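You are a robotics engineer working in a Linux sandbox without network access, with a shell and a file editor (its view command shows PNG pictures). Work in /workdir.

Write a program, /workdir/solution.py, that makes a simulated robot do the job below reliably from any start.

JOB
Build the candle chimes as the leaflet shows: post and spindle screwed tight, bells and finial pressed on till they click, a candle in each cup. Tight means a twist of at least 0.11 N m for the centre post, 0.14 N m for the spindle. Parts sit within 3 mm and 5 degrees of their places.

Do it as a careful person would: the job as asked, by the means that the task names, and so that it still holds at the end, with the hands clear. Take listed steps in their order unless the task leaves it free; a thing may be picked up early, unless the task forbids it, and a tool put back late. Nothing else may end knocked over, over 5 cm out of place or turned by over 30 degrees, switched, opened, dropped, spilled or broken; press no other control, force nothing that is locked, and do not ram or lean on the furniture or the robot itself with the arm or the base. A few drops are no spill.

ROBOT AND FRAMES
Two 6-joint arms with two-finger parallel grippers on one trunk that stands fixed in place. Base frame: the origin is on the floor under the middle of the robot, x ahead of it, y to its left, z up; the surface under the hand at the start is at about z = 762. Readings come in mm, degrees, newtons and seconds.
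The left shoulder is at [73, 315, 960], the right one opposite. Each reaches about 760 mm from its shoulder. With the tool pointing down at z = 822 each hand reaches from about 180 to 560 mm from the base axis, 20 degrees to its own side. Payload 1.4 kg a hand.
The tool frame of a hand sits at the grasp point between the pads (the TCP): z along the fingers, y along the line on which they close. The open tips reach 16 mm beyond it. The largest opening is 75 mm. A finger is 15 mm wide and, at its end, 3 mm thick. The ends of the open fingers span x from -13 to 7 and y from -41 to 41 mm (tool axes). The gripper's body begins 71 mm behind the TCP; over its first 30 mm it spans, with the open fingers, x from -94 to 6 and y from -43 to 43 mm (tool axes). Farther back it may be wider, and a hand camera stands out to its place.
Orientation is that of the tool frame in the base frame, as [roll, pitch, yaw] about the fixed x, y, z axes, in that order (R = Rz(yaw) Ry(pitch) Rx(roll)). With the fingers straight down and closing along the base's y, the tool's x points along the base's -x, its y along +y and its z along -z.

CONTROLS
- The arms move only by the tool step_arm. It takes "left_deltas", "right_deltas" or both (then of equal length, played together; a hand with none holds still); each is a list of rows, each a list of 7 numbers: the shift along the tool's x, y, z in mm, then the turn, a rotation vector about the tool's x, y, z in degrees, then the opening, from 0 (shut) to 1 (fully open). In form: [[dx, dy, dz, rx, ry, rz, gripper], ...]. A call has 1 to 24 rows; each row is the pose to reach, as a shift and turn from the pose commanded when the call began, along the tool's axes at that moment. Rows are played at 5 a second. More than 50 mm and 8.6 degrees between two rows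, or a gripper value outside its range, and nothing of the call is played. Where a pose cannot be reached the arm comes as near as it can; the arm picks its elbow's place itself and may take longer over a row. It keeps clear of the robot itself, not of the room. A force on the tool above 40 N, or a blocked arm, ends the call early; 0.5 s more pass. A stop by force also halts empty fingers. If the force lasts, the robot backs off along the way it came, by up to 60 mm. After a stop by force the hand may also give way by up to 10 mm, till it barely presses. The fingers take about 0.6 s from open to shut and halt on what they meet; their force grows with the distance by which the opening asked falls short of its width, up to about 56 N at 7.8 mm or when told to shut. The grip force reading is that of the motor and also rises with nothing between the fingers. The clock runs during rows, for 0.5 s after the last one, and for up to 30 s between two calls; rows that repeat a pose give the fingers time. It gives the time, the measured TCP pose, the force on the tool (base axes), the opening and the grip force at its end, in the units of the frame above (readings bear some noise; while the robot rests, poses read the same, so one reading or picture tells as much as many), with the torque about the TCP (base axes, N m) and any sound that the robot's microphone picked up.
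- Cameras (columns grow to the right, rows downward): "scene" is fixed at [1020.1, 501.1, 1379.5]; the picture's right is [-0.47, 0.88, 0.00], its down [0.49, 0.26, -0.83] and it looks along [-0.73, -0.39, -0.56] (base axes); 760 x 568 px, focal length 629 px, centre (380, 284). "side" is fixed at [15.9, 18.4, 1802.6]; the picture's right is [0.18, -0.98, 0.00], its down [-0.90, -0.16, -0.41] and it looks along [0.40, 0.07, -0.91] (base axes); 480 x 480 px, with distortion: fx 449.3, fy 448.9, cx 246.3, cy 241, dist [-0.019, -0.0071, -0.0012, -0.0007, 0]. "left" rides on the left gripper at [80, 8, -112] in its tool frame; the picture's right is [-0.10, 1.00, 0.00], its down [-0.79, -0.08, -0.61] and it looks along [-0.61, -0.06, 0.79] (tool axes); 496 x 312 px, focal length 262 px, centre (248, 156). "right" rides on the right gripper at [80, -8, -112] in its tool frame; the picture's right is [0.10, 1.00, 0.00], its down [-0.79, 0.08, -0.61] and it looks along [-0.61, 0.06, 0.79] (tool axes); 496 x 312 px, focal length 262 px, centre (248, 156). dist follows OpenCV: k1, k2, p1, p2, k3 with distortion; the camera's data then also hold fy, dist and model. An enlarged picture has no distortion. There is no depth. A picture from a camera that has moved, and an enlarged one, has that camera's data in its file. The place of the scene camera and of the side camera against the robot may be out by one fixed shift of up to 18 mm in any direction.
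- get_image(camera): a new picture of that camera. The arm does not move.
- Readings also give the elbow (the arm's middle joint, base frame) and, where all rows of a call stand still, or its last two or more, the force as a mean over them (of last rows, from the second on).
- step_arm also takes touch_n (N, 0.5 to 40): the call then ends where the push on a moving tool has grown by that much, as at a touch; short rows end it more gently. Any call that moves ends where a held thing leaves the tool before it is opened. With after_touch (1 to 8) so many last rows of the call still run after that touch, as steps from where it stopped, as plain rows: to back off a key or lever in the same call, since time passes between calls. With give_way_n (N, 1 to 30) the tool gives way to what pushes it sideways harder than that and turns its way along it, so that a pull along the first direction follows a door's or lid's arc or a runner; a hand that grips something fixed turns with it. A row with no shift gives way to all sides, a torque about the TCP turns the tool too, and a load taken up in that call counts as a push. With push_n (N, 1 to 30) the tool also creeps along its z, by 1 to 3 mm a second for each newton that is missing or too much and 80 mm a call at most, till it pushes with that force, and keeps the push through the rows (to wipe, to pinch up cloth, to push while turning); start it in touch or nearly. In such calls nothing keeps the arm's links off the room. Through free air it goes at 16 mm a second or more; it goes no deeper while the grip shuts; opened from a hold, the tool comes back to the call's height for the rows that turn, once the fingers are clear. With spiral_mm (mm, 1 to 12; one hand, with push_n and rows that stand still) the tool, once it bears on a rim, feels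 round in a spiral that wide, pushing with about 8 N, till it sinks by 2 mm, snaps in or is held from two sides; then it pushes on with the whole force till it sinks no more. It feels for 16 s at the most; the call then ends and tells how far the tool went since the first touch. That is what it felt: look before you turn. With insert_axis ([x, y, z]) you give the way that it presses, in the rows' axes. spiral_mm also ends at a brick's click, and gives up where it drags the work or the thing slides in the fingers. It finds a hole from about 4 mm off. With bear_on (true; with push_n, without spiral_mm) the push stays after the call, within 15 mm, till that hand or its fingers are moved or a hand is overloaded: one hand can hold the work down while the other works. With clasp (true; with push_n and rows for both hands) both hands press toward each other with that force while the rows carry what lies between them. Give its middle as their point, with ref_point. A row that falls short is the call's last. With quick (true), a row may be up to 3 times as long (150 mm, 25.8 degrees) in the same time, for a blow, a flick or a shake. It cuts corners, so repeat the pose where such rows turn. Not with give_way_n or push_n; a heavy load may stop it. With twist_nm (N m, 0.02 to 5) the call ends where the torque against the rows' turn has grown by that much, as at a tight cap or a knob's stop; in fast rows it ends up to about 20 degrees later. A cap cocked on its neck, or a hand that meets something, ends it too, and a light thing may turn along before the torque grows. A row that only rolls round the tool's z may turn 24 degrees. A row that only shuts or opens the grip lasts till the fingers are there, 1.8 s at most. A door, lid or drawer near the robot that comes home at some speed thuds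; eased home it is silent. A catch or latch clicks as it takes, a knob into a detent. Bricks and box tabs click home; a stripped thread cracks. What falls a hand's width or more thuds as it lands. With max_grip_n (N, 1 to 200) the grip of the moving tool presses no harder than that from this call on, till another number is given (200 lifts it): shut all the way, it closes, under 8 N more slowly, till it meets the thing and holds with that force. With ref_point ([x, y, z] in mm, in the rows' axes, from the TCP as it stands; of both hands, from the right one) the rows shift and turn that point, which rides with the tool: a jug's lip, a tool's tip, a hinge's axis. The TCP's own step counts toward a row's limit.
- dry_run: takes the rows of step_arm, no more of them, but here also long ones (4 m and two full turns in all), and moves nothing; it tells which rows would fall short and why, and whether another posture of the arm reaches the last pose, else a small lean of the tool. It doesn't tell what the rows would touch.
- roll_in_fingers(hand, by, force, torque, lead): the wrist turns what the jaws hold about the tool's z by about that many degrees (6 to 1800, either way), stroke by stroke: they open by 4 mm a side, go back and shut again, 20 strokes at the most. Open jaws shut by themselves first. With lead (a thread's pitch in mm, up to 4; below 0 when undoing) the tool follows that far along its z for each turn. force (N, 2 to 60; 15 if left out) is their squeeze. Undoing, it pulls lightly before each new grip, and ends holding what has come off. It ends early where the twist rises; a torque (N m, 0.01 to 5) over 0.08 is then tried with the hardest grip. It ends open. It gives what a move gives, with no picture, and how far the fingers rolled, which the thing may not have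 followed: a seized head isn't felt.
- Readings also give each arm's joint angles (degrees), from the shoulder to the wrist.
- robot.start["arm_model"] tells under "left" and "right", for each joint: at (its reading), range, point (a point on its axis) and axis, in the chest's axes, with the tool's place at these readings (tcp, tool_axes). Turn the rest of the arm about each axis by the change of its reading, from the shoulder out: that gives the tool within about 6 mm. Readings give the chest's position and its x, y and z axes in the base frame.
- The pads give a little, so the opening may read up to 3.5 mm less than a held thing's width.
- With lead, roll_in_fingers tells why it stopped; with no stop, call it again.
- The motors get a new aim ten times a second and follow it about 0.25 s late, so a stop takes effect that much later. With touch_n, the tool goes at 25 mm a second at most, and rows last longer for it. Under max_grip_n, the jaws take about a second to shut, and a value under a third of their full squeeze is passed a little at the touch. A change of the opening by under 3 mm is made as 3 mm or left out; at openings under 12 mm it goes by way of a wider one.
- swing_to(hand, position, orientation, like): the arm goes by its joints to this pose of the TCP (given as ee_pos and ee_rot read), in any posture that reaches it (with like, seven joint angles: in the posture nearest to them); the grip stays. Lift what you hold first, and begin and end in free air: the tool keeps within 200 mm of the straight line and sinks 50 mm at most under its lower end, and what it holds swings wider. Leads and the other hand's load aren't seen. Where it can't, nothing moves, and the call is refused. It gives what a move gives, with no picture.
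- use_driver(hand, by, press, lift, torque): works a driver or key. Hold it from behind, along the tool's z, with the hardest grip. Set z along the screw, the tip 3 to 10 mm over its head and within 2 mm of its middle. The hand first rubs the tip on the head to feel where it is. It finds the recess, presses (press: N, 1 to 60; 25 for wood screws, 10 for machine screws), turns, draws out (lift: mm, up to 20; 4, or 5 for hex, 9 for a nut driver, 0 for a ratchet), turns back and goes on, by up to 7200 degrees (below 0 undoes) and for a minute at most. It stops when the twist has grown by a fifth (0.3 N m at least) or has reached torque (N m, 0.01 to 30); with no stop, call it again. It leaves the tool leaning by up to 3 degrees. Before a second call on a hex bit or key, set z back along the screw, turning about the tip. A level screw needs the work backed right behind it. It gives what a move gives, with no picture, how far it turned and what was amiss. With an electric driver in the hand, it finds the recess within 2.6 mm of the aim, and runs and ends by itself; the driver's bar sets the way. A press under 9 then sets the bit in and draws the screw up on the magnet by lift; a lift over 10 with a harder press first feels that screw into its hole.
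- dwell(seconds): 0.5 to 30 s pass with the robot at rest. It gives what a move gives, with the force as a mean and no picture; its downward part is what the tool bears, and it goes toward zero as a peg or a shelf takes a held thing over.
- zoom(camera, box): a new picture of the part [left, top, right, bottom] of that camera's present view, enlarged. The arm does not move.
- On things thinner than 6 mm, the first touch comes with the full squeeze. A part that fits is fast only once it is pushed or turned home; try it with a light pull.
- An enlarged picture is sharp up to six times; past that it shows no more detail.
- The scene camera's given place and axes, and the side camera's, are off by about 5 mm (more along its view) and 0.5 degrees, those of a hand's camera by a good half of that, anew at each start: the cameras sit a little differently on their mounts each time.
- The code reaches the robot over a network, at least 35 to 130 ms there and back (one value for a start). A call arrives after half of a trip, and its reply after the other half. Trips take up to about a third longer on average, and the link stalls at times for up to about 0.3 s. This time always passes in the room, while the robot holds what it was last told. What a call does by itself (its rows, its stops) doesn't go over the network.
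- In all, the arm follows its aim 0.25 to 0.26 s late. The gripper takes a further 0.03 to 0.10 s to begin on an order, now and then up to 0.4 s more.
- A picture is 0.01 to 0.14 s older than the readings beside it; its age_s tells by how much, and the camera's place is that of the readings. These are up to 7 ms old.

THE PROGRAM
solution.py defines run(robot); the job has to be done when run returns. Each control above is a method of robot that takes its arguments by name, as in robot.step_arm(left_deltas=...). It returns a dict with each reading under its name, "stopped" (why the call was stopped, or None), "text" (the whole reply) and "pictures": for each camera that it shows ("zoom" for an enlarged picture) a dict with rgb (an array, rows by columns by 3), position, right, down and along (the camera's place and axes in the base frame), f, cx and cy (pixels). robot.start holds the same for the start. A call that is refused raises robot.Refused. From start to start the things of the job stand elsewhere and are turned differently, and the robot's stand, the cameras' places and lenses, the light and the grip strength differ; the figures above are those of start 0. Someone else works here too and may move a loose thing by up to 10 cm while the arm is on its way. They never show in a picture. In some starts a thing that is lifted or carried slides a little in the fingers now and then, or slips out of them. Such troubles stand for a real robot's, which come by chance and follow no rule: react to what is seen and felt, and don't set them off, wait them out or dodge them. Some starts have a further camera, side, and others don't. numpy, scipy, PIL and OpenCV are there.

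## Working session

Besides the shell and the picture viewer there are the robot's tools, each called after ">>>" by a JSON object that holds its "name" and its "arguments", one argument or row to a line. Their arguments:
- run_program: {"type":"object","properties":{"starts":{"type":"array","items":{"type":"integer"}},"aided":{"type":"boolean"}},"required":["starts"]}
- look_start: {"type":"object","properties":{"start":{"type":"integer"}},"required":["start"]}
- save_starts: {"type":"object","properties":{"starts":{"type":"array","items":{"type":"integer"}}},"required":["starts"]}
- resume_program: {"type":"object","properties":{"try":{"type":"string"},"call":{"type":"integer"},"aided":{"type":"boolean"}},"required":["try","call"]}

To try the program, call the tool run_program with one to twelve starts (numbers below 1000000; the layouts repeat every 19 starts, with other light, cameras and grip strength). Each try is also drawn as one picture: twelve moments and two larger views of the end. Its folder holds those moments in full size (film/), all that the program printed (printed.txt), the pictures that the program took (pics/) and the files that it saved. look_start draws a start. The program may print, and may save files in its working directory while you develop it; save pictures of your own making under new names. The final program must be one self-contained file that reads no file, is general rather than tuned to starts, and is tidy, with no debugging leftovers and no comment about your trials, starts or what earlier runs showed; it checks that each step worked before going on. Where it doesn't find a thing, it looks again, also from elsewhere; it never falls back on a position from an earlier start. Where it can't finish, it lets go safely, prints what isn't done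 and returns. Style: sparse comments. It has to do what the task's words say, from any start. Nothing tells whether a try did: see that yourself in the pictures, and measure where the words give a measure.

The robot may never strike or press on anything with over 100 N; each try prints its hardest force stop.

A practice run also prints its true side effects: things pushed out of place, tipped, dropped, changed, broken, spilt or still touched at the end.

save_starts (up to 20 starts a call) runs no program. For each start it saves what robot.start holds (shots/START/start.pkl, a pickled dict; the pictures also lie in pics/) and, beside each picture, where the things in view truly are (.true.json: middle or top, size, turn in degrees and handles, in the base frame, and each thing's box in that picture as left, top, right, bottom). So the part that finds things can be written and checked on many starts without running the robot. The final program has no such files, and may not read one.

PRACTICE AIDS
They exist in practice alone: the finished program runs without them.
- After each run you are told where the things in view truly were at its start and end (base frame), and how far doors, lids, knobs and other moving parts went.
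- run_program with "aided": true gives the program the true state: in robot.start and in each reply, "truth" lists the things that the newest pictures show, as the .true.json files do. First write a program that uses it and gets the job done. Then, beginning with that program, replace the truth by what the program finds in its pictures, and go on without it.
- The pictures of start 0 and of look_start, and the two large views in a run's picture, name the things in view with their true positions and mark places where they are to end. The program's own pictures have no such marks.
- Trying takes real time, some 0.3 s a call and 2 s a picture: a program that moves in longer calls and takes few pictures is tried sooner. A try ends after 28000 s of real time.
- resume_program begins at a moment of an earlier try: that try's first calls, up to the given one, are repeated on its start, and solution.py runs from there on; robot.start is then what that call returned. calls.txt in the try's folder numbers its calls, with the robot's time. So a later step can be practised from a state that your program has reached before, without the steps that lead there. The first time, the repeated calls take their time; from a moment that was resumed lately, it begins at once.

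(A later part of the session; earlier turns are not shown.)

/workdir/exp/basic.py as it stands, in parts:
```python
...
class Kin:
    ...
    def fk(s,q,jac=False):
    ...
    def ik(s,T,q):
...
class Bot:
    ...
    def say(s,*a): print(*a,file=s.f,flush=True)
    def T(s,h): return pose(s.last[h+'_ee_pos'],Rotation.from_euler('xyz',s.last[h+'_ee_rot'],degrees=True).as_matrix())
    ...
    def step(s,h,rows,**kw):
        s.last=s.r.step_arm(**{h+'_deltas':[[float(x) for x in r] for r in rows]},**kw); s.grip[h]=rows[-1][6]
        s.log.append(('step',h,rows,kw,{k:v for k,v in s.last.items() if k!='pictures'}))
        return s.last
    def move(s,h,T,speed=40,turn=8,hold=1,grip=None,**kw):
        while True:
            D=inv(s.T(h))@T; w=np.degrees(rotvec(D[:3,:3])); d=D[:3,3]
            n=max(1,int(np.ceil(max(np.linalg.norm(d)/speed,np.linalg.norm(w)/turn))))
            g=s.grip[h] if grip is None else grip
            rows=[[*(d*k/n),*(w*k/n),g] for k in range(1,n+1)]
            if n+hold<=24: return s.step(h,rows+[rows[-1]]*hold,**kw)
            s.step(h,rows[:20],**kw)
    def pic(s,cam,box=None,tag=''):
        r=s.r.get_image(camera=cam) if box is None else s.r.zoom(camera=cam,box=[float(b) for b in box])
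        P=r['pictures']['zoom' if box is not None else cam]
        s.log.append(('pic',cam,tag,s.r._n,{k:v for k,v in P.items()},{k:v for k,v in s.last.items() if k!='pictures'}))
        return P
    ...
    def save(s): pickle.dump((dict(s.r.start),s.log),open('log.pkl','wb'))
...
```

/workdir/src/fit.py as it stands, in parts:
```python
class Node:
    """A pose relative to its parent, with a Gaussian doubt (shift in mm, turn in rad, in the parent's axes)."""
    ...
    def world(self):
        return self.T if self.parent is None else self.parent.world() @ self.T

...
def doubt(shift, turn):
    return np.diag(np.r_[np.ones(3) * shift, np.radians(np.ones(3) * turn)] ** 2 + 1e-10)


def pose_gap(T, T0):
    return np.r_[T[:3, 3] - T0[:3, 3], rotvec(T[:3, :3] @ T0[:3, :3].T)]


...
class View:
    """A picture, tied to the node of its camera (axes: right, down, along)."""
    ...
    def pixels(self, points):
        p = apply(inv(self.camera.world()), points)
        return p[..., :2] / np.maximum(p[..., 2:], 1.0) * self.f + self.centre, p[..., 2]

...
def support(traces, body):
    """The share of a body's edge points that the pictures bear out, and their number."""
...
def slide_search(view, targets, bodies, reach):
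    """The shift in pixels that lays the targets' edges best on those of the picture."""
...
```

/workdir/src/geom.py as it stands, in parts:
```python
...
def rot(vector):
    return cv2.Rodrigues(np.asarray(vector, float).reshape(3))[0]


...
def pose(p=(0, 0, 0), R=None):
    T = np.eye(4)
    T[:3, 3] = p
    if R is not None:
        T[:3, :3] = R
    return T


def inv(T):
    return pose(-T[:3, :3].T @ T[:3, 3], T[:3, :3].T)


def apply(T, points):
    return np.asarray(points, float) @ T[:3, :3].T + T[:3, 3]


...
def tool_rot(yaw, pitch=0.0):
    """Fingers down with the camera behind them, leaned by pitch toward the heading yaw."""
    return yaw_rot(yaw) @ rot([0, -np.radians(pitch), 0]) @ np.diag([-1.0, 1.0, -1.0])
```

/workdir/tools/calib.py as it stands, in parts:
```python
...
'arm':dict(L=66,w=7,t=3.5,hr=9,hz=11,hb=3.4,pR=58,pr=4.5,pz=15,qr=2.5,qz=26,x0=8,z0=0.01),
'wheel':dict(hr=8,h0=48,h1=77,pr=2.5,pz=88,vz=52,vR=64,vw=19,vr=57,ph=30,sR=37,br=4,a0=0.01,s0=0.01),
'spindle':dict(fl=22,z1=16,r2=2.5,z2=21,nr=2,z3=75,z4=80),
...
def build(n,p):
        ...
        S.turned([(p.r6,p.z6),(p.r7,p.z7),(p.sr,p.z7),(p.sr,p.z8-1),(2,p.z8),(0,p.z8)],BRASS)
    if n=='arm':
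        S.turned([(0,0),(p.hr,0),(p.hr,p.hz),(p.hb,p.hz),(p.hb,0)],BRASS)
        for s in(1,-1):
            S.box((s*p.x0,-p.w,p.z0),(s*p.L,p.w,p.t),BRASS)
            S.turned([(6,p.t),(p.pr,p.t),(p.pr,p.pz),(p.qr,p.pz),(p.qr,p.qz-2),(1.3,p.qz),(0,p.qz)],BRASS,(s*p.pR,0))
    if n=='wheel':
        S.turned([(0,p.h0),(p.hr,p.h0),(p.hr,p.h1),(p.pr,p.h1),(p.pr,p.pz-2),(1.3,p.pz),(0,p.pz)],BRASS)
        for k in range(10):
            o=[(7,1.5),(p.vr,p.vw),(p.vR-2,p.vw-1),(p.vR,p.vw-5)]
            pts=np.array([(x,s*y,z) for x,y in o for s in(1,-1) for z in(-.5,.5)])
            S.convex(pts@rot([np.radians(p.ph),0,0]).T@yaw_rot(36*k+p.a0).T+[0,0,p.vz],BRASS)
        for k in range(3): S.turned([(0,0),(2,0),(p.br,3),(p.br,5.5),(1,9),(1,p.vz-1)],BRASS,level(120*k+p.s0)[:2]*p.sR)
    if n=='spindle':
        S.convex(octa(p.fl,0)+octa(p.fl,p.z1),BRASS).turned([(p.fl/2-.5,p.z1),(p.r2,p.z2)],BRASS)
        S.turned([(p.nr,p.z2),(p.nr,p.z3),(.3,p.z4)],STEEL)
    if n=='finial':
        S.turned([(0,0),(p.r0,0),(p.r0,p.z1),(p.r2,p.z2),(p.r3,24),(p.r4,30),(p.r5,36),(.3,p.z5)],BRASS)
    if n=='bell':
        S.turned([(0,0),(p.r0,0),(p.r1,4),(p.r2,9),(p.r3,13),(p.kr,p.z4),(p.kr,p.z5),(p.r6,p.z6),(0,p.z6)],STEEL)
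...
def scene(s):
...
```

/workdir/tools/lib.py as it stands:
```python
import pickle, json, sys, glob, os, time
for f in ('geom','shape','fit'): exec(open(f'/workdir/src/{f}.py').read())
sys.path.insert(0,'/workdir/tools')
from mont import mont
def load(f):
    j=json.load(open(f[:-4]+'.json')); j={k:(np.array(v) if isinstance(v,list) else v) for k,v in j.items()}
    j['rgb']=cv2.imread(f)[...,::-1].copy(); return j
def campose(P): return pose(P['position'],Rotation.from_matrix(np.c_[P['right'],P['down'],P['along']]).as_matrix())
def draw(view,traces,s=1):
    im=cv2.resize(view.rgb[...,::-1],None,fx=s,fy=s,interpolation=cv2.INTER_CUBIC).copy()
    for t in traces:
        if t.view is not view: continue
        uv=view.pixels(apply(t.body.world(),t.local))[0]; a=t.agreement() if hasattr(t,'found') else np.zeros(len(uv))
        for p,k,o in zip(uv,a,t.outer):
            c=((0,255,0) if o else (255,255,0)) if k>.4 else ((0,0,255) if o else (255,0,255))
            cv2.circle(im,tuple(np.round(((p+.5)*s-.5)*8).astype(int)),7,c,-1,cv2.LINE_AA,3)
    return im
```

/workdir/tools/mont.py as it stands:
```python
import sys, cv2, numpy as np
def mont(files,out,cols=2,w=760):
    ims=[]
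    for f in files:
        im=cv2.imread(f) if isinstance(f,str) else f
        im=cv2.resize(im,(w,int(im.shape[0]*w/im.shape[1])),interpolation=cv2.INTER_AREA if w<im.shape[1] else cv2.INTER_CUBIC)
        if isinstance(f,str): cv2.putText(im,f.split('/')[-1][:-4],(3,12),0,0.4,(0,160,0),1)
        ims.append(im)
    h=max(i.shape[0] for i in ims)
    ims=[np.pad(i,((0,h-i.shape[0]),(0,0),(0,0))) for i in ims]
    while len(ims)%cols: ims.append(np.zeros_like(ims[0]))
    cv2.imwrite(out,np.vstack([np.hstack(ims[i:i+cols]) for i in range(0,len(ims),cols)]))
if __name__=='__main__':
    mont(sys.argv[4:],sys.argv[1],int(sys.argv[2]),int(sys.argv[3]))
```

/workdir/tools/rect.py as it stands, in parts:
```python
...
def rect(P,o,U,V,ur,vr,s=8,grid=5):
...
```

View /tmp/m.png

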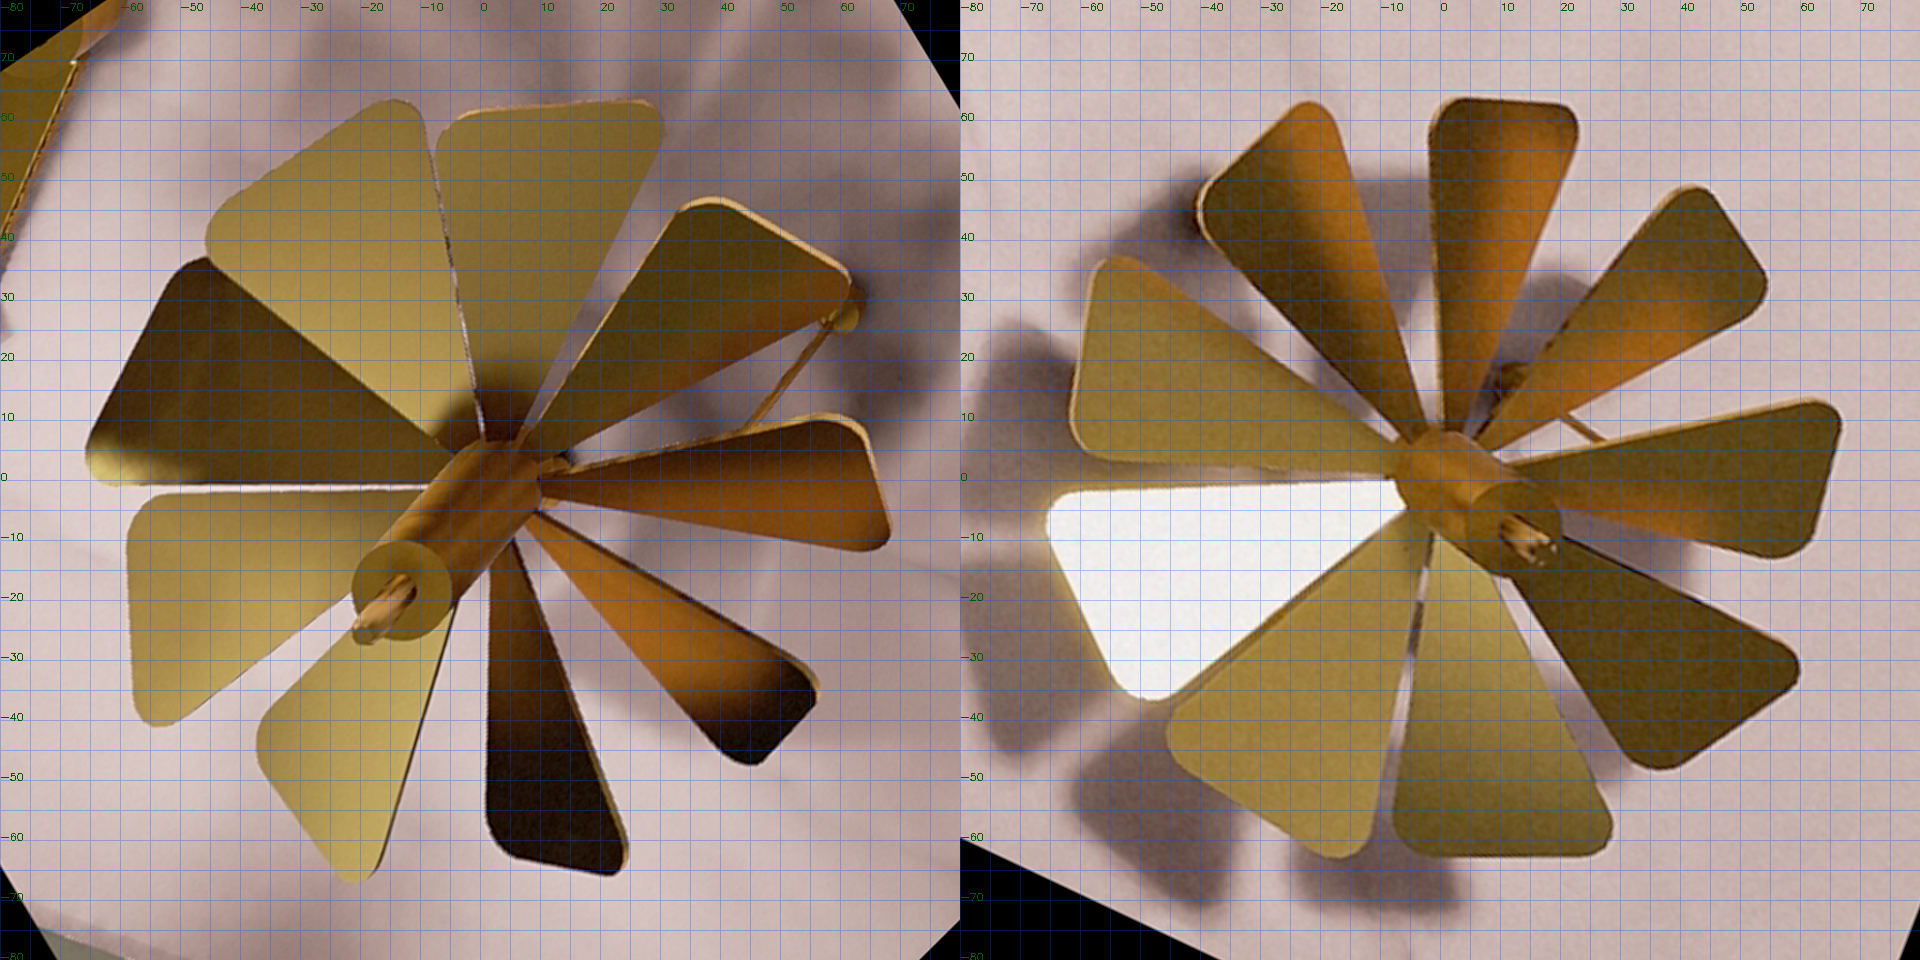

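```bash
cd /workdir; export OMP_NUM_THREADS=1 OPENBLAS_NUM_THREADS=1
python3 - <<'E'
import json
p={}
for n in('wheel','base'): p.update(json.load(open(f'/tmp/par_{n}.json')))
del p['wheel']; p['base'].update(cb=6.8,cd=2.2); p['bell']['r0']=17
json.dump(p,open('par.json','w'))
E
sed -i 's/for k in range(10):/for k in range(9):/; s/36\*k+p.a0/40*k+p.a0/; s/vR=64,vw=19,vr=57/vR=64,vw=17,vr=58/' tools/calib.py
sed -i "/if n=='wheel':$/,+2d" /tmp/c2.py
python3 /tmp/c2.py wheel > /tmp/o1 2>&1 &
cat > /tmp/c3.py <<'E'
exec(open('/workdir/tools/calib.py').read())
def ee(r,h): return pose(r[h+'_ee_pos'],Rotation.from_euler('xyz',r[h+'_ee_rot'],degrees=True).as_matrix())
OUT=[]
for s in (4,2,0,10,13,16):
    st,log=pickle.load(open(f'/workdir/runs/004_start{s}/log.pkl','rb'))
    B=scene(s); base=[b for b in B if b.name=='base'][0]; ims=[]
    for e in log:
        if e[0]!='pic' or e[2]!='survey': continue
        _,h,tag,n,P,r=e
        Hd=ee(r,h); hand=Node(Hd,doubt(10,4)); C=Node(inv(Hd)@campose(P),None,hand); v=View(P,C)
        sh,sc=slide_search(v,[base],B,44)
        c=C.world(); d=np.cross(v.ray(v.pixels(base.T[:3,3])[0]+sh),v.ray(v.pixels(base.T[:3,3])[0]))
        w=d/np.linalg.norm(v.ray(v.pixels(base.T[:3,3])[0]))**2
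        hand.T=pose(c[:3,3])@pose(R=rot(w))@pose(-c[:3,3])@hand.T
        tr,cov=fit([v],[base],[hand],B,reach=8,priors=[Hd])
        tr,cov=fit([v],[b for b in B if b.name in('base','post','candle','arm','rack')],[hand],B,reach=8,priors=[Hd])
        g=pose_gap(hand.T,Hd); sup=support(tr,base)[0]
        print(s,h,np.round(r[h+'_joint angles'],0)[[0,1,3,4,5,6]],np.round(g*[1,1,1,57.3,57.3,57.3],1),round(sup,2),np.round(np.sqrt(np.diag(cov))*[1,1,1,57,57,57],1))
        OUT.append((s,h,np.array(r[h+'_joint angles'])[[0,1,3,4,5,6]],Hd,hand.T,cov,sup,st['arm_model'][h]))
        ims.append(draw(v,tr))
    mont(ims,f'/tmp/h{s}.png',4,496)
pickle.dump(OUT,open('/tmp/err.pkl','wb'))
E
python3 /tmp/c3.py > /tmp/o2; wait; cat /tmp/o1; head -48 /tmp/o2 | cut -c1-120
```

```text
wheel 0.493 {'hr': 8, 'h0': 48, 'h1': 79, 'pr': 2.5, 'pz': 88, 'vz': 52, 'vR': 64, 'vw': 17, 'vr': 54, 'ph': 26, 'sR': 35, 'br': 4, 'a0': 0.01, 's0': 0.01}
wheel 0.518 {'hr': 8, 'h0': 49, 'h1': 78, 'pr': 2.5, 'pz': 89, 'vz': 52, 'vR': 64, 'vw': 17, 'vr': 55, 'ph': 25, 'sR': 35, 'br': 3, 'a0': 0.01, 's0': 0.01}
wheel 0.46 {'hr': 8, 'h0': 49.5, 'h1': 78.5, 'pr': 2.5, 'pz': 89, 'vz': 52, 'vR': 64, 'vw': 16.5, 'vr': 54.5, 'ph': 24.5, 'sR': 35, 'br': 3, 'a0': 0.01, 's0': 0.01}
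wheel 0.394 {'hr': 8, 'h0': 50.0, 'h1': 78.25, 'pr': 2.5, 'pz': 89, 'vz': 52, 'vR': 64.25, 'vw': 16.25, 'vr': 54.5, 'ph': 24.25, 'sR': 35, 'br': 3, 'a0': 0.01, 's0': -0.24}
4 left [48. 24. 87. 68. 90.  1.] [ 0.2  1.4 -2.8  0.9 -1.9  0.9] 0.82 [0.5 0.4 0.4 0.1 0.2 0.1]
4 left [49. 18. 87. 75. 90.  1.] [-0.2  1.5 -3.2  1.  -1.9  0.8] 0.79 [0.7 0.6 0.6 0.1 0.2 0.1]
4 left [48. 20. 88. 71. 90. 45.] [-2.  -0.8 -3.6  1.2 -1.8  0.7] 0.78 [0.6 0.5 0.5 0.1 0.2 0.1]
4 left [47. 22. 88. 70. 90. 90.] [-2.3 -2.7 -3.4  1.3 -1.7  0.7] 0.8 [0.6 0.5 0.8 0.1 0.2 0.1]
4 left [ 49.  19.  92.  70.  90. -43.] [ 1.9  1.6 -0.8  1.3 -1.6  0.8] 0.83 [0.7 0.5 0.9 0.2 0.2 0.1]
4 left [ 48.  18.  93.  69.  90. -90.] [ 4.4 -1.5 -0.2  1.4 -1.1  0.3] 0.82 [0.9 0.8 1.  0.3 0.2 0.1]
4 left [48. 20. 90. 70. 90.  1.] [-0.9  0.8 -2.8  1.2 -1.6  0.4] 0.81 [0.6 0.5 0.6 0.1 0.2 0.1]
4 left [ 49. -12. 126.  46.  91.   2.] [ 0.1  1.9 -2.6  0.7 -1.4  1.2] 0.77 [0.6 0.5 0.6 0.1 0.2 0.1]
4 left [ 50. -32. 142.  39.  91.   2.] [ 1.   2.2 -2.6  0.4 -1.2  1.3] 0.75 [0.6 0.5 0.6 0.1 0.1 0.1]
4 left [ 62.  -5. 121.  50. 104.  43.] [ 0.2  0.3 -2.8  0.3 -1.7  1.1] 0.74 [0.4 0.5 0.5 0.1 0.1 0.1]
4 left [ 35.  -7. 122.  50.  77. -40.] [-1.9  2.9 -3.4  1.1 -1.9  1. ] 0.76 [0.9 0.4 0.7 0.1 0.2 0.1]
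4 left [48. 29. 73. 77. 90.  1.] [ 0.2  1.1 -2.8  1.1 -1.7  0.8] 0.83 [0.6 0.5 0.5 0.1 0.2 0.1]
4 left [48. 21. 89. 70. 90.  1.] [-0.1  1.9 -2.8  1.  -1.7  0.8] 0.82 [0.7 0.5 0.6 0.1 0.2 0.1]
4 right [55. 37. 66. 75. 90.  1.] [ 5.5 -6.8 -1.7 -1.5  0.4  3.2] 0.86 [0.8 0.8 0.8 0.3 0.3 0.1]
4 right [55. 32. 68. 81. 90.  1.] [ 4.5 -6.2 -1.3 -1.2  0.2  3.3] 0.84 [0.9 0.7 1.  0.1 0.3 0.1]
4 right [ 55.  32.  72.  76.  90. -44.] [ 5.  -1.8 -2.6 -2.2  0.2  3. ] 0.78 [0.9 1.1 1.1 0.4 0.2 0.1]
4 right [ 55.  31.  75.  75.  90. -89.] [ 2.5 -0.  -2.4 -1.5  0.2  3.4] 0.84 [0.7 0.7 0.4 0.2 0.2 0.1]
4 right [55. 35. 68. 77. 90. 45.] [-0.3 -6.  -4.8 -1.6 -0.4  3.3] 0.84 [0.5 0.6 0.6 0.1 0.2 0.1]
4 right [53. 34. 69. 77. 90. 89.] [-0.  -5.5 -3.5 -1.3  0.3  3.4] 0.87 [0.5 0.4 0.5 0.1 0.2 0.1]
4 right [55. 34. 70. 76. 90.  2.] [ 4.5 -7.  -1.4 -1.4  0.3  3.1] 0.84 [0.7 0.6 0.9 0.1 0.3 0.1]
4 right [ 56.   0. 116.  44.  90.   1.] [ 4.2 -5.8 -3.4 -2.5 -0.7  2.7] 0.75 [0.6 0.6 0.8 0.1 0.2 0.1]
4 right [ 57. -26. 141.  30.  91.   2.] [ 4.  -6.3 -4.7 -2.6 -1.4  2.3] 0.8 [0.6 0.6 0.7 0.1 0.2 0.1]
4 right [ 44.   4. 111.  48.  78. -38.] [ 2.6 -6.7 -3.2 -0.9 -1.1  3.2] 0.83 [1.1 1.  1.5 0.4 0.3 0.2]
4 right [ 66.   7. 107.  50. 103.  40.] [ 3.4 -6.4 -3.9 -2.8 -0.6  2.7] 0.8 [0.4 0.5 0.9 0.1 0.2 0.1]
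4 right [56. 33. 71. 76. 90.  2.] [ 4.2 -6.2 -0.4 -1.2  0.2  3.5] 0.84 [0.7 0.6 0.9 0.1 0.3 0.1]
2 left [49. 27. 84. 69. 90.  1.] [ 0.3 -1.1 -1.3 -0.5  0.5 -0.9] 0.87 [0.6 0.6 0.6 0.2 0.2 0.1]
2 left [49. 21. 83. 76. 90.  1.] [-1.2 -0.7 -2.6 -0.7  0.1 -1. ] 0.87 [0.9 0.9 0.9 0.3 0.3 0.1]
2 left [48. 24. 83. 73. 90. 45.] [-0.9 -0.6 -2.1 -0.4  0.1 -1.4] 0.83 [0.5 0.5 0.3 0.1 0.2 0. ]
2 left [47. 24. 85. 71. 90. 89.] [ 0.1  0.5 -0.1 -0.9  0.6 -1.3] 0.86 [0.6 0.4 0.5 0.1 0.2 0.1]
2 left [ 49.  22.  87.  71.  90. -43.] [-1.3 -1.3 -2.2 -0.6  0.2 -1. ] 0.87 [0.6 0.7 0.8 0.2 0.2 0.1]
2 left [ 48.  20.  90.  70.  90. -90.] [-1.6 -2.2 -3.5 -0.6  0.8 -1.4] 0.81 [0.6 0.8 0.5 0.2 0.2 0.1]
2 left [49. 24. 85. 71. 90.  1.] [-1.2 -2.1 -1.6 -0.4  0.4 -1.2] 0.87 [0.7 0.8 0.7 0.3 0.3 0.1]
2 left [ 49. -10. 124.  45.  90.   2.] [-3.   0.2 -4.4 -0.6 -0.6 -1.5] 0.84 [0.7 0.3 0.7 0.1 0.2 0.1]
2 left [ 51. -33. 143.  37.  92.   2.] [-3.  -0.2 -5.8 -0.3 -1.  -1.9] 0.73 [0.7 0.2 0.6 0.1 0.2 0.1]
2 left [ 61.  -2. 117.  50. 104.  42.] [-1.6 -0.1 -2.3  0.4  0.4 -1.5] 0.8 [0.5 0.5 0.5 0.1 0.2 0.1]
2 left [ 36.  -5. 120.  49.  78. -39.] [-3.2 -0.4  0.7 -0.4 -0.8 -1.4] 0.86 [0.8 0.6 1.3 0.3 0.3 0.1]
2 left [48. 33. 68. 79. 89.  1.] [ 0.5 -1.1 -1.6 -0.5  0.5 -1. ] 0.88 [0.7 0.8 0.6 0.2 0.2 0.1]
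2 left [49. 24. 85. 72. 90.  1.] [-0.3 -1.5 -1.6 -0.4  0.6 -1. ] 0.86 [0.7 0.7 0.7 0.3 0.3 0.1]
2 right [54. 37. 67. 75. 90.  1.] [ 0.8 14.5 -6.  -0.5 -3.8  3.6] 0.81 [1.1 1.  0.9 0.4 0.4 0.2]
2 right [53. 30. 70. 80. 90.  1.] [ 2.6 16.2 -5.8 -0.8 -2.9  4.3] 0.78 [0.9 0.7 0.8 0.3 0.2 0.1]
2 right [ 54.  31.  74.  76.  90. -44.] [-0.2 12.9 -3.3 -0.  -3.2  4.1] 0.75 [0.9 0.8 1.  0.3 0.3 0.1]
2 right [ 53.  30.  76.  74.  90. -90.] [-1.9 14.8 -3.6 -0.2 -2.9  4.4] 0.83 [0.2 0.3 0.4 0.1 0.1 0. ]
2 right [53. 34. 70. 76. 90. 45.] [ 1.  13.8 -8.6 -1.1 -3.8  4.4] 0.8 [0.3 0.4 0.3 0.1 0.1 0.1]
2 right [52. 34. 70. 76. 90. 90.] [ 0.6  9.2 -8.6 -0.5 -3.8  4.3] 0.79 [0.5 0.7 0.5 0.2 0.2 0.1]
2 right [53. 33. 71. 76. 90.  2.] [ 0.9 13.6 -6.2 -0.5 -3.7  3.7] 0.82 [1.3 1.1 1.1 0.4 0.5 0.2]
2 right [ 54.  -1. 116.  45.  90.   2.] [ 3.  13.9 -0.  -1.4 -3.9  3.2] 0.71 [0.8 0.2 0.5 0.1 0.2 0.1]
2 right [ 55. -27. 142.  29.  91.   2.] [ 2.3 13.   3.5 -1.5 -4.5  2.2] 0.72 [0.9 0.3 0.7 0.1 0.3 0.1]
2 right [ 42.   4. 112.  49.  78. -38.] [ 2.3 12.8  0.4 -1.2 -4.1  3.6] 0.72 [0.4 0.4 0.7 0.1 0.2 0.1]
```

```bash
cd /workdir; export OMP_NUM_THREADS=1 OPENBLAS_NUM_THREADS=1
python3 - <<'E'
import json
p=json.load(open('par.json')); p.update(json.load(open('/tmp/par_wheel.json'))); p['wheel'].update(br=3.6,s0=0,a0=0,ph=25); json.dump(p,open('par.json','w'))
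E
cat > /tmp/c4.py <<'E'
exec(open('/workdir/tools/lib.py').read()); exec(open('/workdir/exp/basic.py').read())
np.set_printoptions(suppress=True,linewidth=200,precision=1)
D=pickle.load(open('/tmp/err.pkl','rb'))
U=np.array([1,1,1,57.3,57.3,57.3])
for mode in('joints','joints+geom'):
  print(mode)
  for s in (4,2,0,10,13,16):
    for h in('left','right'):
        d=[x for x in D if x[0]==s and x[1]==h and x[6]>.6]
        if len(d)<7: continue
        K=Kin(d[0][7],np.array([0,0,960.])); A=[];y=[];W=[]
        for _,_,q,Hd,T,cov,sup,_ in d:
            F,J,P=K.fk(np.radians(q),True); R=Hd[:3,:3]
            M=np.zeros((6,6)); M[:3,:3]=R; M[3:,3:]=R
            G=np.eye(6); G[:3,3:]=-np.cross(np.eye(3),Hd[:3,3]-P[0])
            A.append(np.c_[J,M,G]); y.append(pose_gap(T,Hd)); W.append(np.linalg.inv(np.linalg.cholesky(cov+doubt(.4,.1))))
        sd=np.r_[np.radians([3]*6),[2.5]*3,np.radians([.3]*3),np.r_[[3]*3,np.radians([1]*3)]*(1 if 'geom' in mode else 1e-6)]
        x=np.linalg.lstsq(np.vstack([w@a for w,a in zip(W,A)]+[np.diag(1/sd)]),np.r_[np.concatenate([w@b for w,b in zip(W,y)]),np.zeros(18)],rcond=None)[0]
        r=np.array([(b-a@x)*U for a,b in zip(A,y)])
        print(s,h,len(d),'dq',np.degrees(x[:6]),'mount',x[6:12]*U,'g',x[12:]*U if 'geom' in mode else '','rms',np.sqrt((r**2).mean(0)).round(2).tolist())
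E
python3 /tmp/c4.py
```

```text
joints
4 left 13 dq [ 0.9  0.1  0.3 -0.7  2.   1.5] mount [ 2.5  1.3  0.5 -0.1 -0.1 -0. ] g  rms [1.08, 0.58, 0.39, 0.17, 0.32, 0.17]
4 right 12 dq [-0.2  0.5  0.1  0.6  0.7 -3.5] mount [-0.  -0.7 -0.7  0.1  0.1 -0. ] g  rms [0.94, 1.13, 1.14, 0.36, 0.24, 0.15]
2 left 13 dq [-0.4 -0.4  1.6 -1.5 -1.  -1.5] mount [-1.  -1.6 -2.2 -0.3 -0.1  0. ] g  rms [0.69, 0.81, 1.36, 0.33, 0.31, 0.25]
2 right 12 dq [ 2.2  1.2 -0.8 -1.7  2.8 -2.1] mount [-3.1  3.3  0.9  0.3 -0.2 -0.1] g  rms [1.44, 1.14, 1.07, 0.32, 0.48, 0.34]
0 left 13 dq [ 0.7  0.1  0.4 -0.5  2.1  0.7] mount [-1.1  1.3  2.6 -0.4 -0.1 -0. ] g  rms [0.96, 0.93, 0.56, 0.21, 0.18, 0.2]
joints+geom
4 left 13 dq [ 0.4 -0.2  0.7 -1.1  1.7  1.1] mount [ 2.5  1.7  0.7  0.1 -0.1 -0. ] g [-2.1 -1.5  2.   0.5 -0.1  0. ] rms [0.95, 0.58, 0.42, 0.14, 0.26, 0.16]
4 right 12 dq [-0.6  0.1  0.8  0.4  0.5 -3.8] mount [ 0.4 -0.9 -0.   0.  -0.  -0. ] g [ 0.2  3.4  1.1 -0.2 -0.1  0. ] rms [0.91, 1.08, 0.87, 0.33, 0.22, 0.16]
2 left 13 dq [-0.7 -0.2  1.3 -1.1 -1.5 -1.9] mount [-0.9 -1.2 -2.7 -0.2 -0.1  0. ] g [-0.8 -1.4 -2.6  0.2 -0.7  0.1] rms [0.59, 0.74, 1.21, 0.33, 0.26, 0.19]
2 right 12 dq [ 0.9  1.4 -0.1 -2.2  2.1 -3.2] mount [-2.6  2.7  0.9  0.1 -0.3 -0.1] g [-4.6  4.3  2.  -0.3 -1.   0.1] rms [0.99, 1.07, 0.85, 0.26, 0.33, 0.29]
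0 left 13 dq [ 0.5  0.7  1.1 -1.2  1.7  0.6] mount [-1.   1.8  3.5 -0.2 -0.1 -0. ] g [ 0.2 -0.8  3.5  0.1 -0.8 -0.1] rms [0.91, 0.79, 0.49, 0.13, 0.19, 0.16]
```

```bash
cd /workdir; cat > exp/e2.py <<'E'
def run(robot):
    b=Bot(robot)
    try:
        h='right'
        def zoom(cam,p,size,tag):
            P=robot.start['pictures'][cam]; H,W=P['rgb'].shape[:2]
            d=np.array(p)-P['position']; z=d@P['along']
            u=P['cx']+P['f']*(d@P['right'])/z; v=P['cy']+P['f']*(d@P['down'])/z
            hh=min(H/2,size/2*P['f']/z); w=hh*W/H
            u=min(max(u,w),W-w); v=min(max(v,hh),H-hh)
            b.pic(cam,[u-w,v-hh,u+w,v+hh],tag)
        for yaw,pitch,g in((0,0,1),(45,0,1),(90,0,1),(0,0,.3),(-45,0,.3),(-90,0,.3),(-90,0,1),(-90,40,1),(-90,75,1),(-90,75,.3),(-90,40,1),(-45,20,1),(0,40,1),(0,80,1)):
            T=pose([380,-300,960],tool_rot(yaw,pitch))
            if b.kin[h].ik(T,b.q(h)) is None: b.say('skip',yaw,pitch); continue
            b.move(h,T,grip=g,hold=4); b.say(yaw,pitch,g,b.last['right_ee_pos'],b.last['right_joint angles'])
            zoom('side',apply(T,[-10,0,-25]),170,f'f {yaw} {pitch} {g}')
            zoom('side',apply(T,[0,0,-120]),380,f'w {yaw} {pitch} {g}')
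        b.move(h,pose([330,-400,940],tool_rot(-20,0)))
        for g in(1,.7,.4,.2,0):
            b.step(h,[[0]*6+[g]]*5); b.pic(h,[124,100,372,256],f'own {g}'); b.pic(h,None,f'ownf {g}')
    finally:
        b.save()
E
cat src/geom.py exp/basic.py exp/e2.py > solution.py
```

```text
(no output)
```

>>> {"name": "run_program", "arguments": {
  "starts": [10]
}}

```text
start 10: the program ran to its end; ended at 46 s after 52 calls; force stops 0; side effects: none; picture: runs/005_start10/film.png
truly, at the start (base frame, mm): chime base middle [434.0, 12.0, 779.0], turned 19.0 degrees; chime candle middle [423.0, 290.0, 818.0], turned -88.0 degrees; chime candle middle [425.0, 245.0, 818.0], turned -88.0 degrees; chime candle middle [427.0, 200.0, 818.0], turned -88.0 degrees; chime candle middle [428.0, 155.0, 818.0], turned -88.0 degrees; bell arm middle [323.0, -198.0, 775.0], turned -4.0 degrees; vane wheel middle [307.0, -314.0, 806.0], turned -70.0 degrees; centre post middle [424.0, -171.0, 830.0], turned -127.0 degrees; spindle middle [236.0, -98.0, 773.0], turned -73.0 degrees; bell middle [320.0, 193.0, 777.0], turned 92.0 degrees; bell middle [212.0, 130.0, 777.0], turned 55.0 degrees; flame finial middle [574.0, 193.0, 771.0], turned 141.0 degrees; candle rack middle [426.0, 223.0, 775.0], turned -88.0 degrees; leaflet middle [696.0, -108.0, 895.0], turned -84.0 degrees
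truly, at the end (base frame, mm): chime base middle [434.0, 12.0, 779.0], turned 19.0 degrees; chime candle middle [423.0, 290.0, 818.0], turned -88.0 degrees; chime candle middle [425.0, 245.0, 818.0], turned -88.0 degrees; chime candle middle [427.0, 200.0, 818.0], turned -88.0 degrees; chime candle middle [428.0, 155.0, 818.0], turned -88.0 degrees; bell arm middle [323.0, -198.0, 775.0], turned -4.0 degrees; vane wheel middle [307.0, -314.0, 806.0], turned -70.0 degrees; centre post middle [424.0, -171.0, 830.0], turned -127.0 degrees; spindle middle [236.0, -98.0, 773.0], turned -73.0 degrees; bell middle [320.0, 193.0, 777.0], turned 92.0 degrees; bell middle [212.0, 130.0, 777.0], turned 55.0 degrees; flame finial middle [574.0, 193.0, 771.0], turned 141.0 degrees; candle rack middle [426.0, 223.0, 775.0], turned -88.0 degrees
```

```bash
cd /workdir; cat runs/005_start10/log.txt; cat > /tmp/g1.py <<'E'
exec(open('/workdir/tools/lib.py').read())
from rect import rect
def ee(r,h): return pose(r[h+'_ee_pos'],Rotation.from_euler('xyz',r[h+'_ee_rot'],degrees=True).as_matrix())
st,log=pickle.load(open('/workdir/runs/005_start10/log.pkl','rb'))
L={}
for e in log:
    if e[0]=='pic': L.setdefault(e[2],e)
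def rr(tag,ax,ur,vr,s):
    e=L[tag]; T=ee(e[5],'right'); P=dict(e[4]); P['position']=P['position']+[-11,-9.5,-6]; P['rgb']=(255*(P['rgb']/255)**.7).astype('u1')
    print(tag,apply(inv(T),P['position']))
    return rect(P,T[:3,3],T[:3,ax[0]],-T[:3,ax[1]],ur,vr,s,grid=10)
cv2.imwrite('/tmp/m.png',np.hstack([rr('w 0 0 1',(0,2),(-130,130),(-40,320),3),rr('w 90 0 1',(1,2),(-130,130),(-40,320),3)]))
E
python3 /tmp/g1.py
```

```text
0 0 1 [378.6, -301.1, 960.6] [-0.1, 19.7, 0.0, 85.8, 74.2, 90.2, 0.0]
45 0 1 [382.8, -299.8, 957.9] [5.1, 18.9, 0.0, 87.6, 74.1, 90.1, -39.7]
90 0 1 [378.0, -300.3, 960.7] [7.7, 10.9, 0.0, 97.0, 72.3, 89.8, -82.3]
0 0 0.3 [380.2, -299.3, 961.3] [0.1, 19.9, 0.0, 85.3, 74.3, 89.8, -0.6]
-45 0 0.3 [380.1, -299.8, 958.1] [-5.1, 18.3, 0.0, 88.3, 73.9, 90.0, 40.1]
-90 0 0.3 [380.1, -299.1, 961.2] [-7.7, 11.4, 0.0, 96.3, 72.5, 90.0, 82.3]
-90 0 1 [379.8, -299.9, 960.3] [-7.8, 11.1, 0.0, 96.8, 72.0, 89.9, 82.4]
-90 40 1 [380.2, -301.1, 959.7] [12.6, 15.2, 0.0, 94.6, 80.3, 128.7, 106.6]
skip -90 75
skip -90 75
-90 40 1 [379.4, -299.8, 959.4] [12.9, 15.3, 0.0, 94.5, 80.6, 128.7, 106.6]
-45 20 1 [379.9, -300.6, 958.6] [2.3, 5.0, 0.0, 103.5, 58.3, 105.4, 45.6]
0 40 1 [381.1, -299.2, 961.5] [0.1, -15.3, 0.0, 128.6, 26.3, 89.9, 0.0]
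0 80 1 [379.9, -300.5, 960.7] [-0.2, -32.2, 0.0, 168.8, -36.5, 89.8, 0.1]
w 0 0 1 [ 156.27241823 -581.87989333 -114.96339001]
w 90 0 1 [ 581.5212293   158.92233637 -116.26108924]
```

View /tmp/m.png

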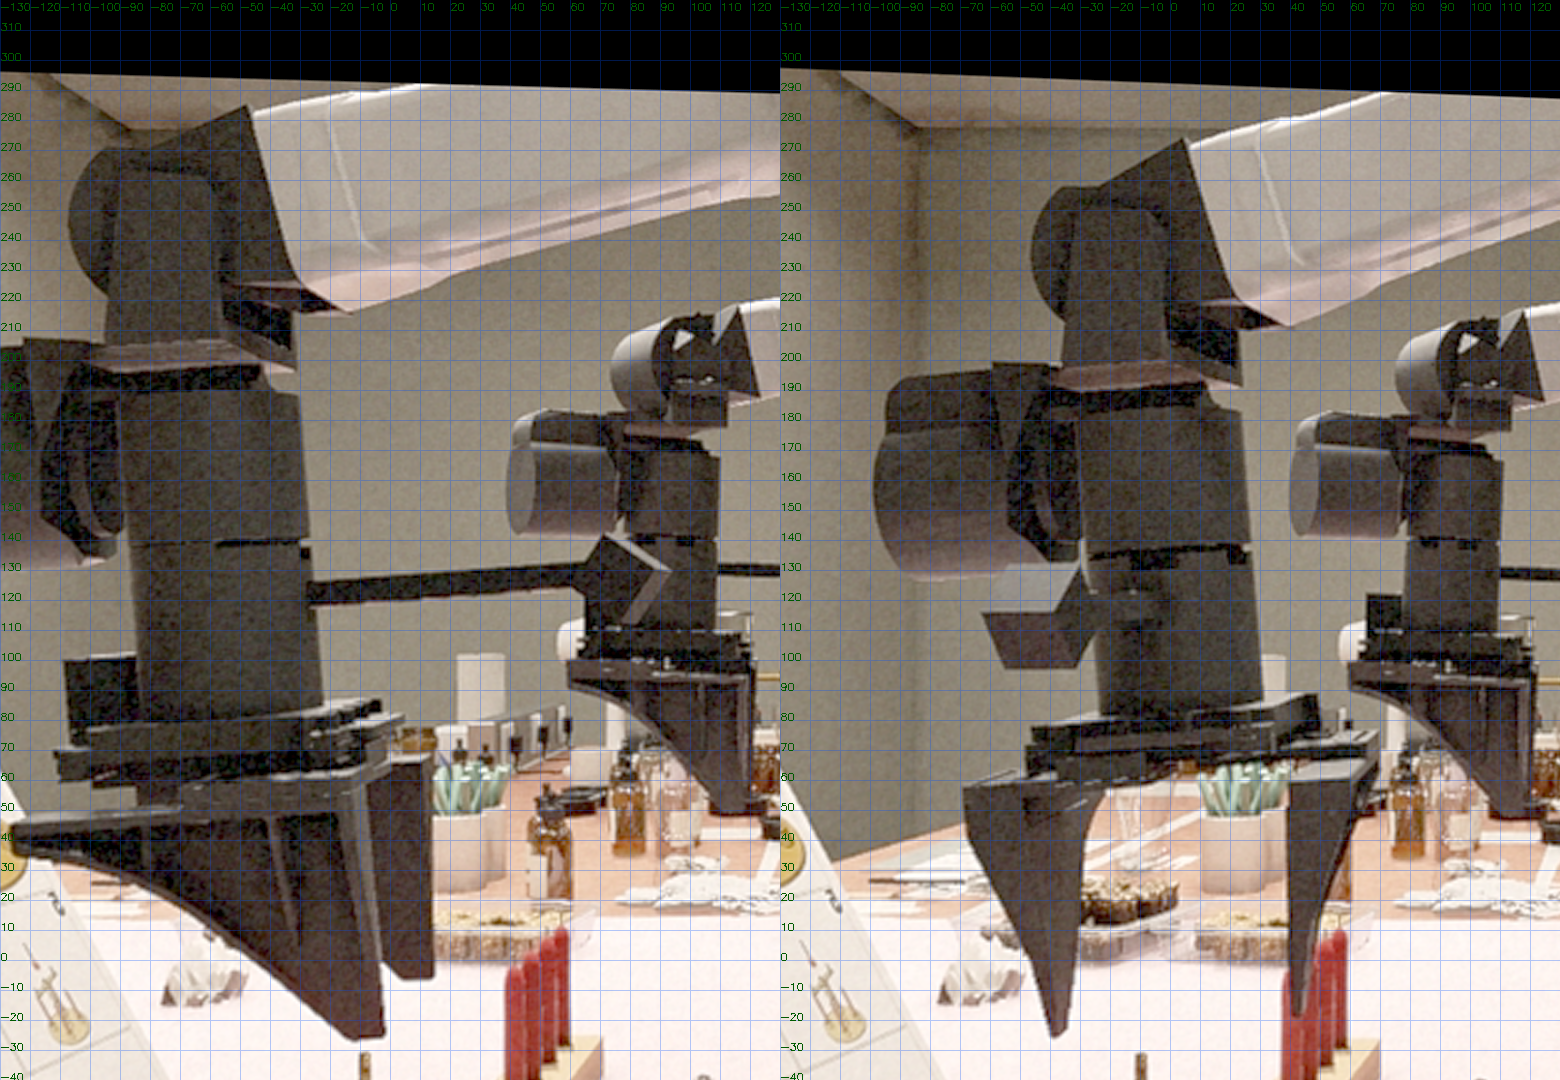

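```bash
cd /workdir; sed -i '$d' /tmp/g1.py; cat >> /tmp/g1.py <<'E'
if __name__=='__main__':
  mont([np.ascontiguousarray(L[t][4]['rgb'][...,::-1]) if 0 else (255*(L[t][4]['rgb'][...,::-1]/255)**.6).astype('u1') for t in ('f 0 0 1','f 90 0 1','f -90 0 0.3','f -90 0 1','f -90 40 1','f 0 0 0.3','f 0 80 1','f 45 0 1')],'/tmp/m.png',4,480)
  mont([(255*(L[t][4]['rgb'][...,::-1]/255)**.6).astype('u1') for t in ('own 1','own 0.4','own 0.2','own 0')],'/tmp/m2.png',4,480)
  cv2.imwrite('/tmp/m.png',np.vstack([cv2.imread('/tmp/m.png'),cv2.imread('/tmp/m2.png')]))
E
python3 /tmp/g1.py
```

```text
(no output)
```

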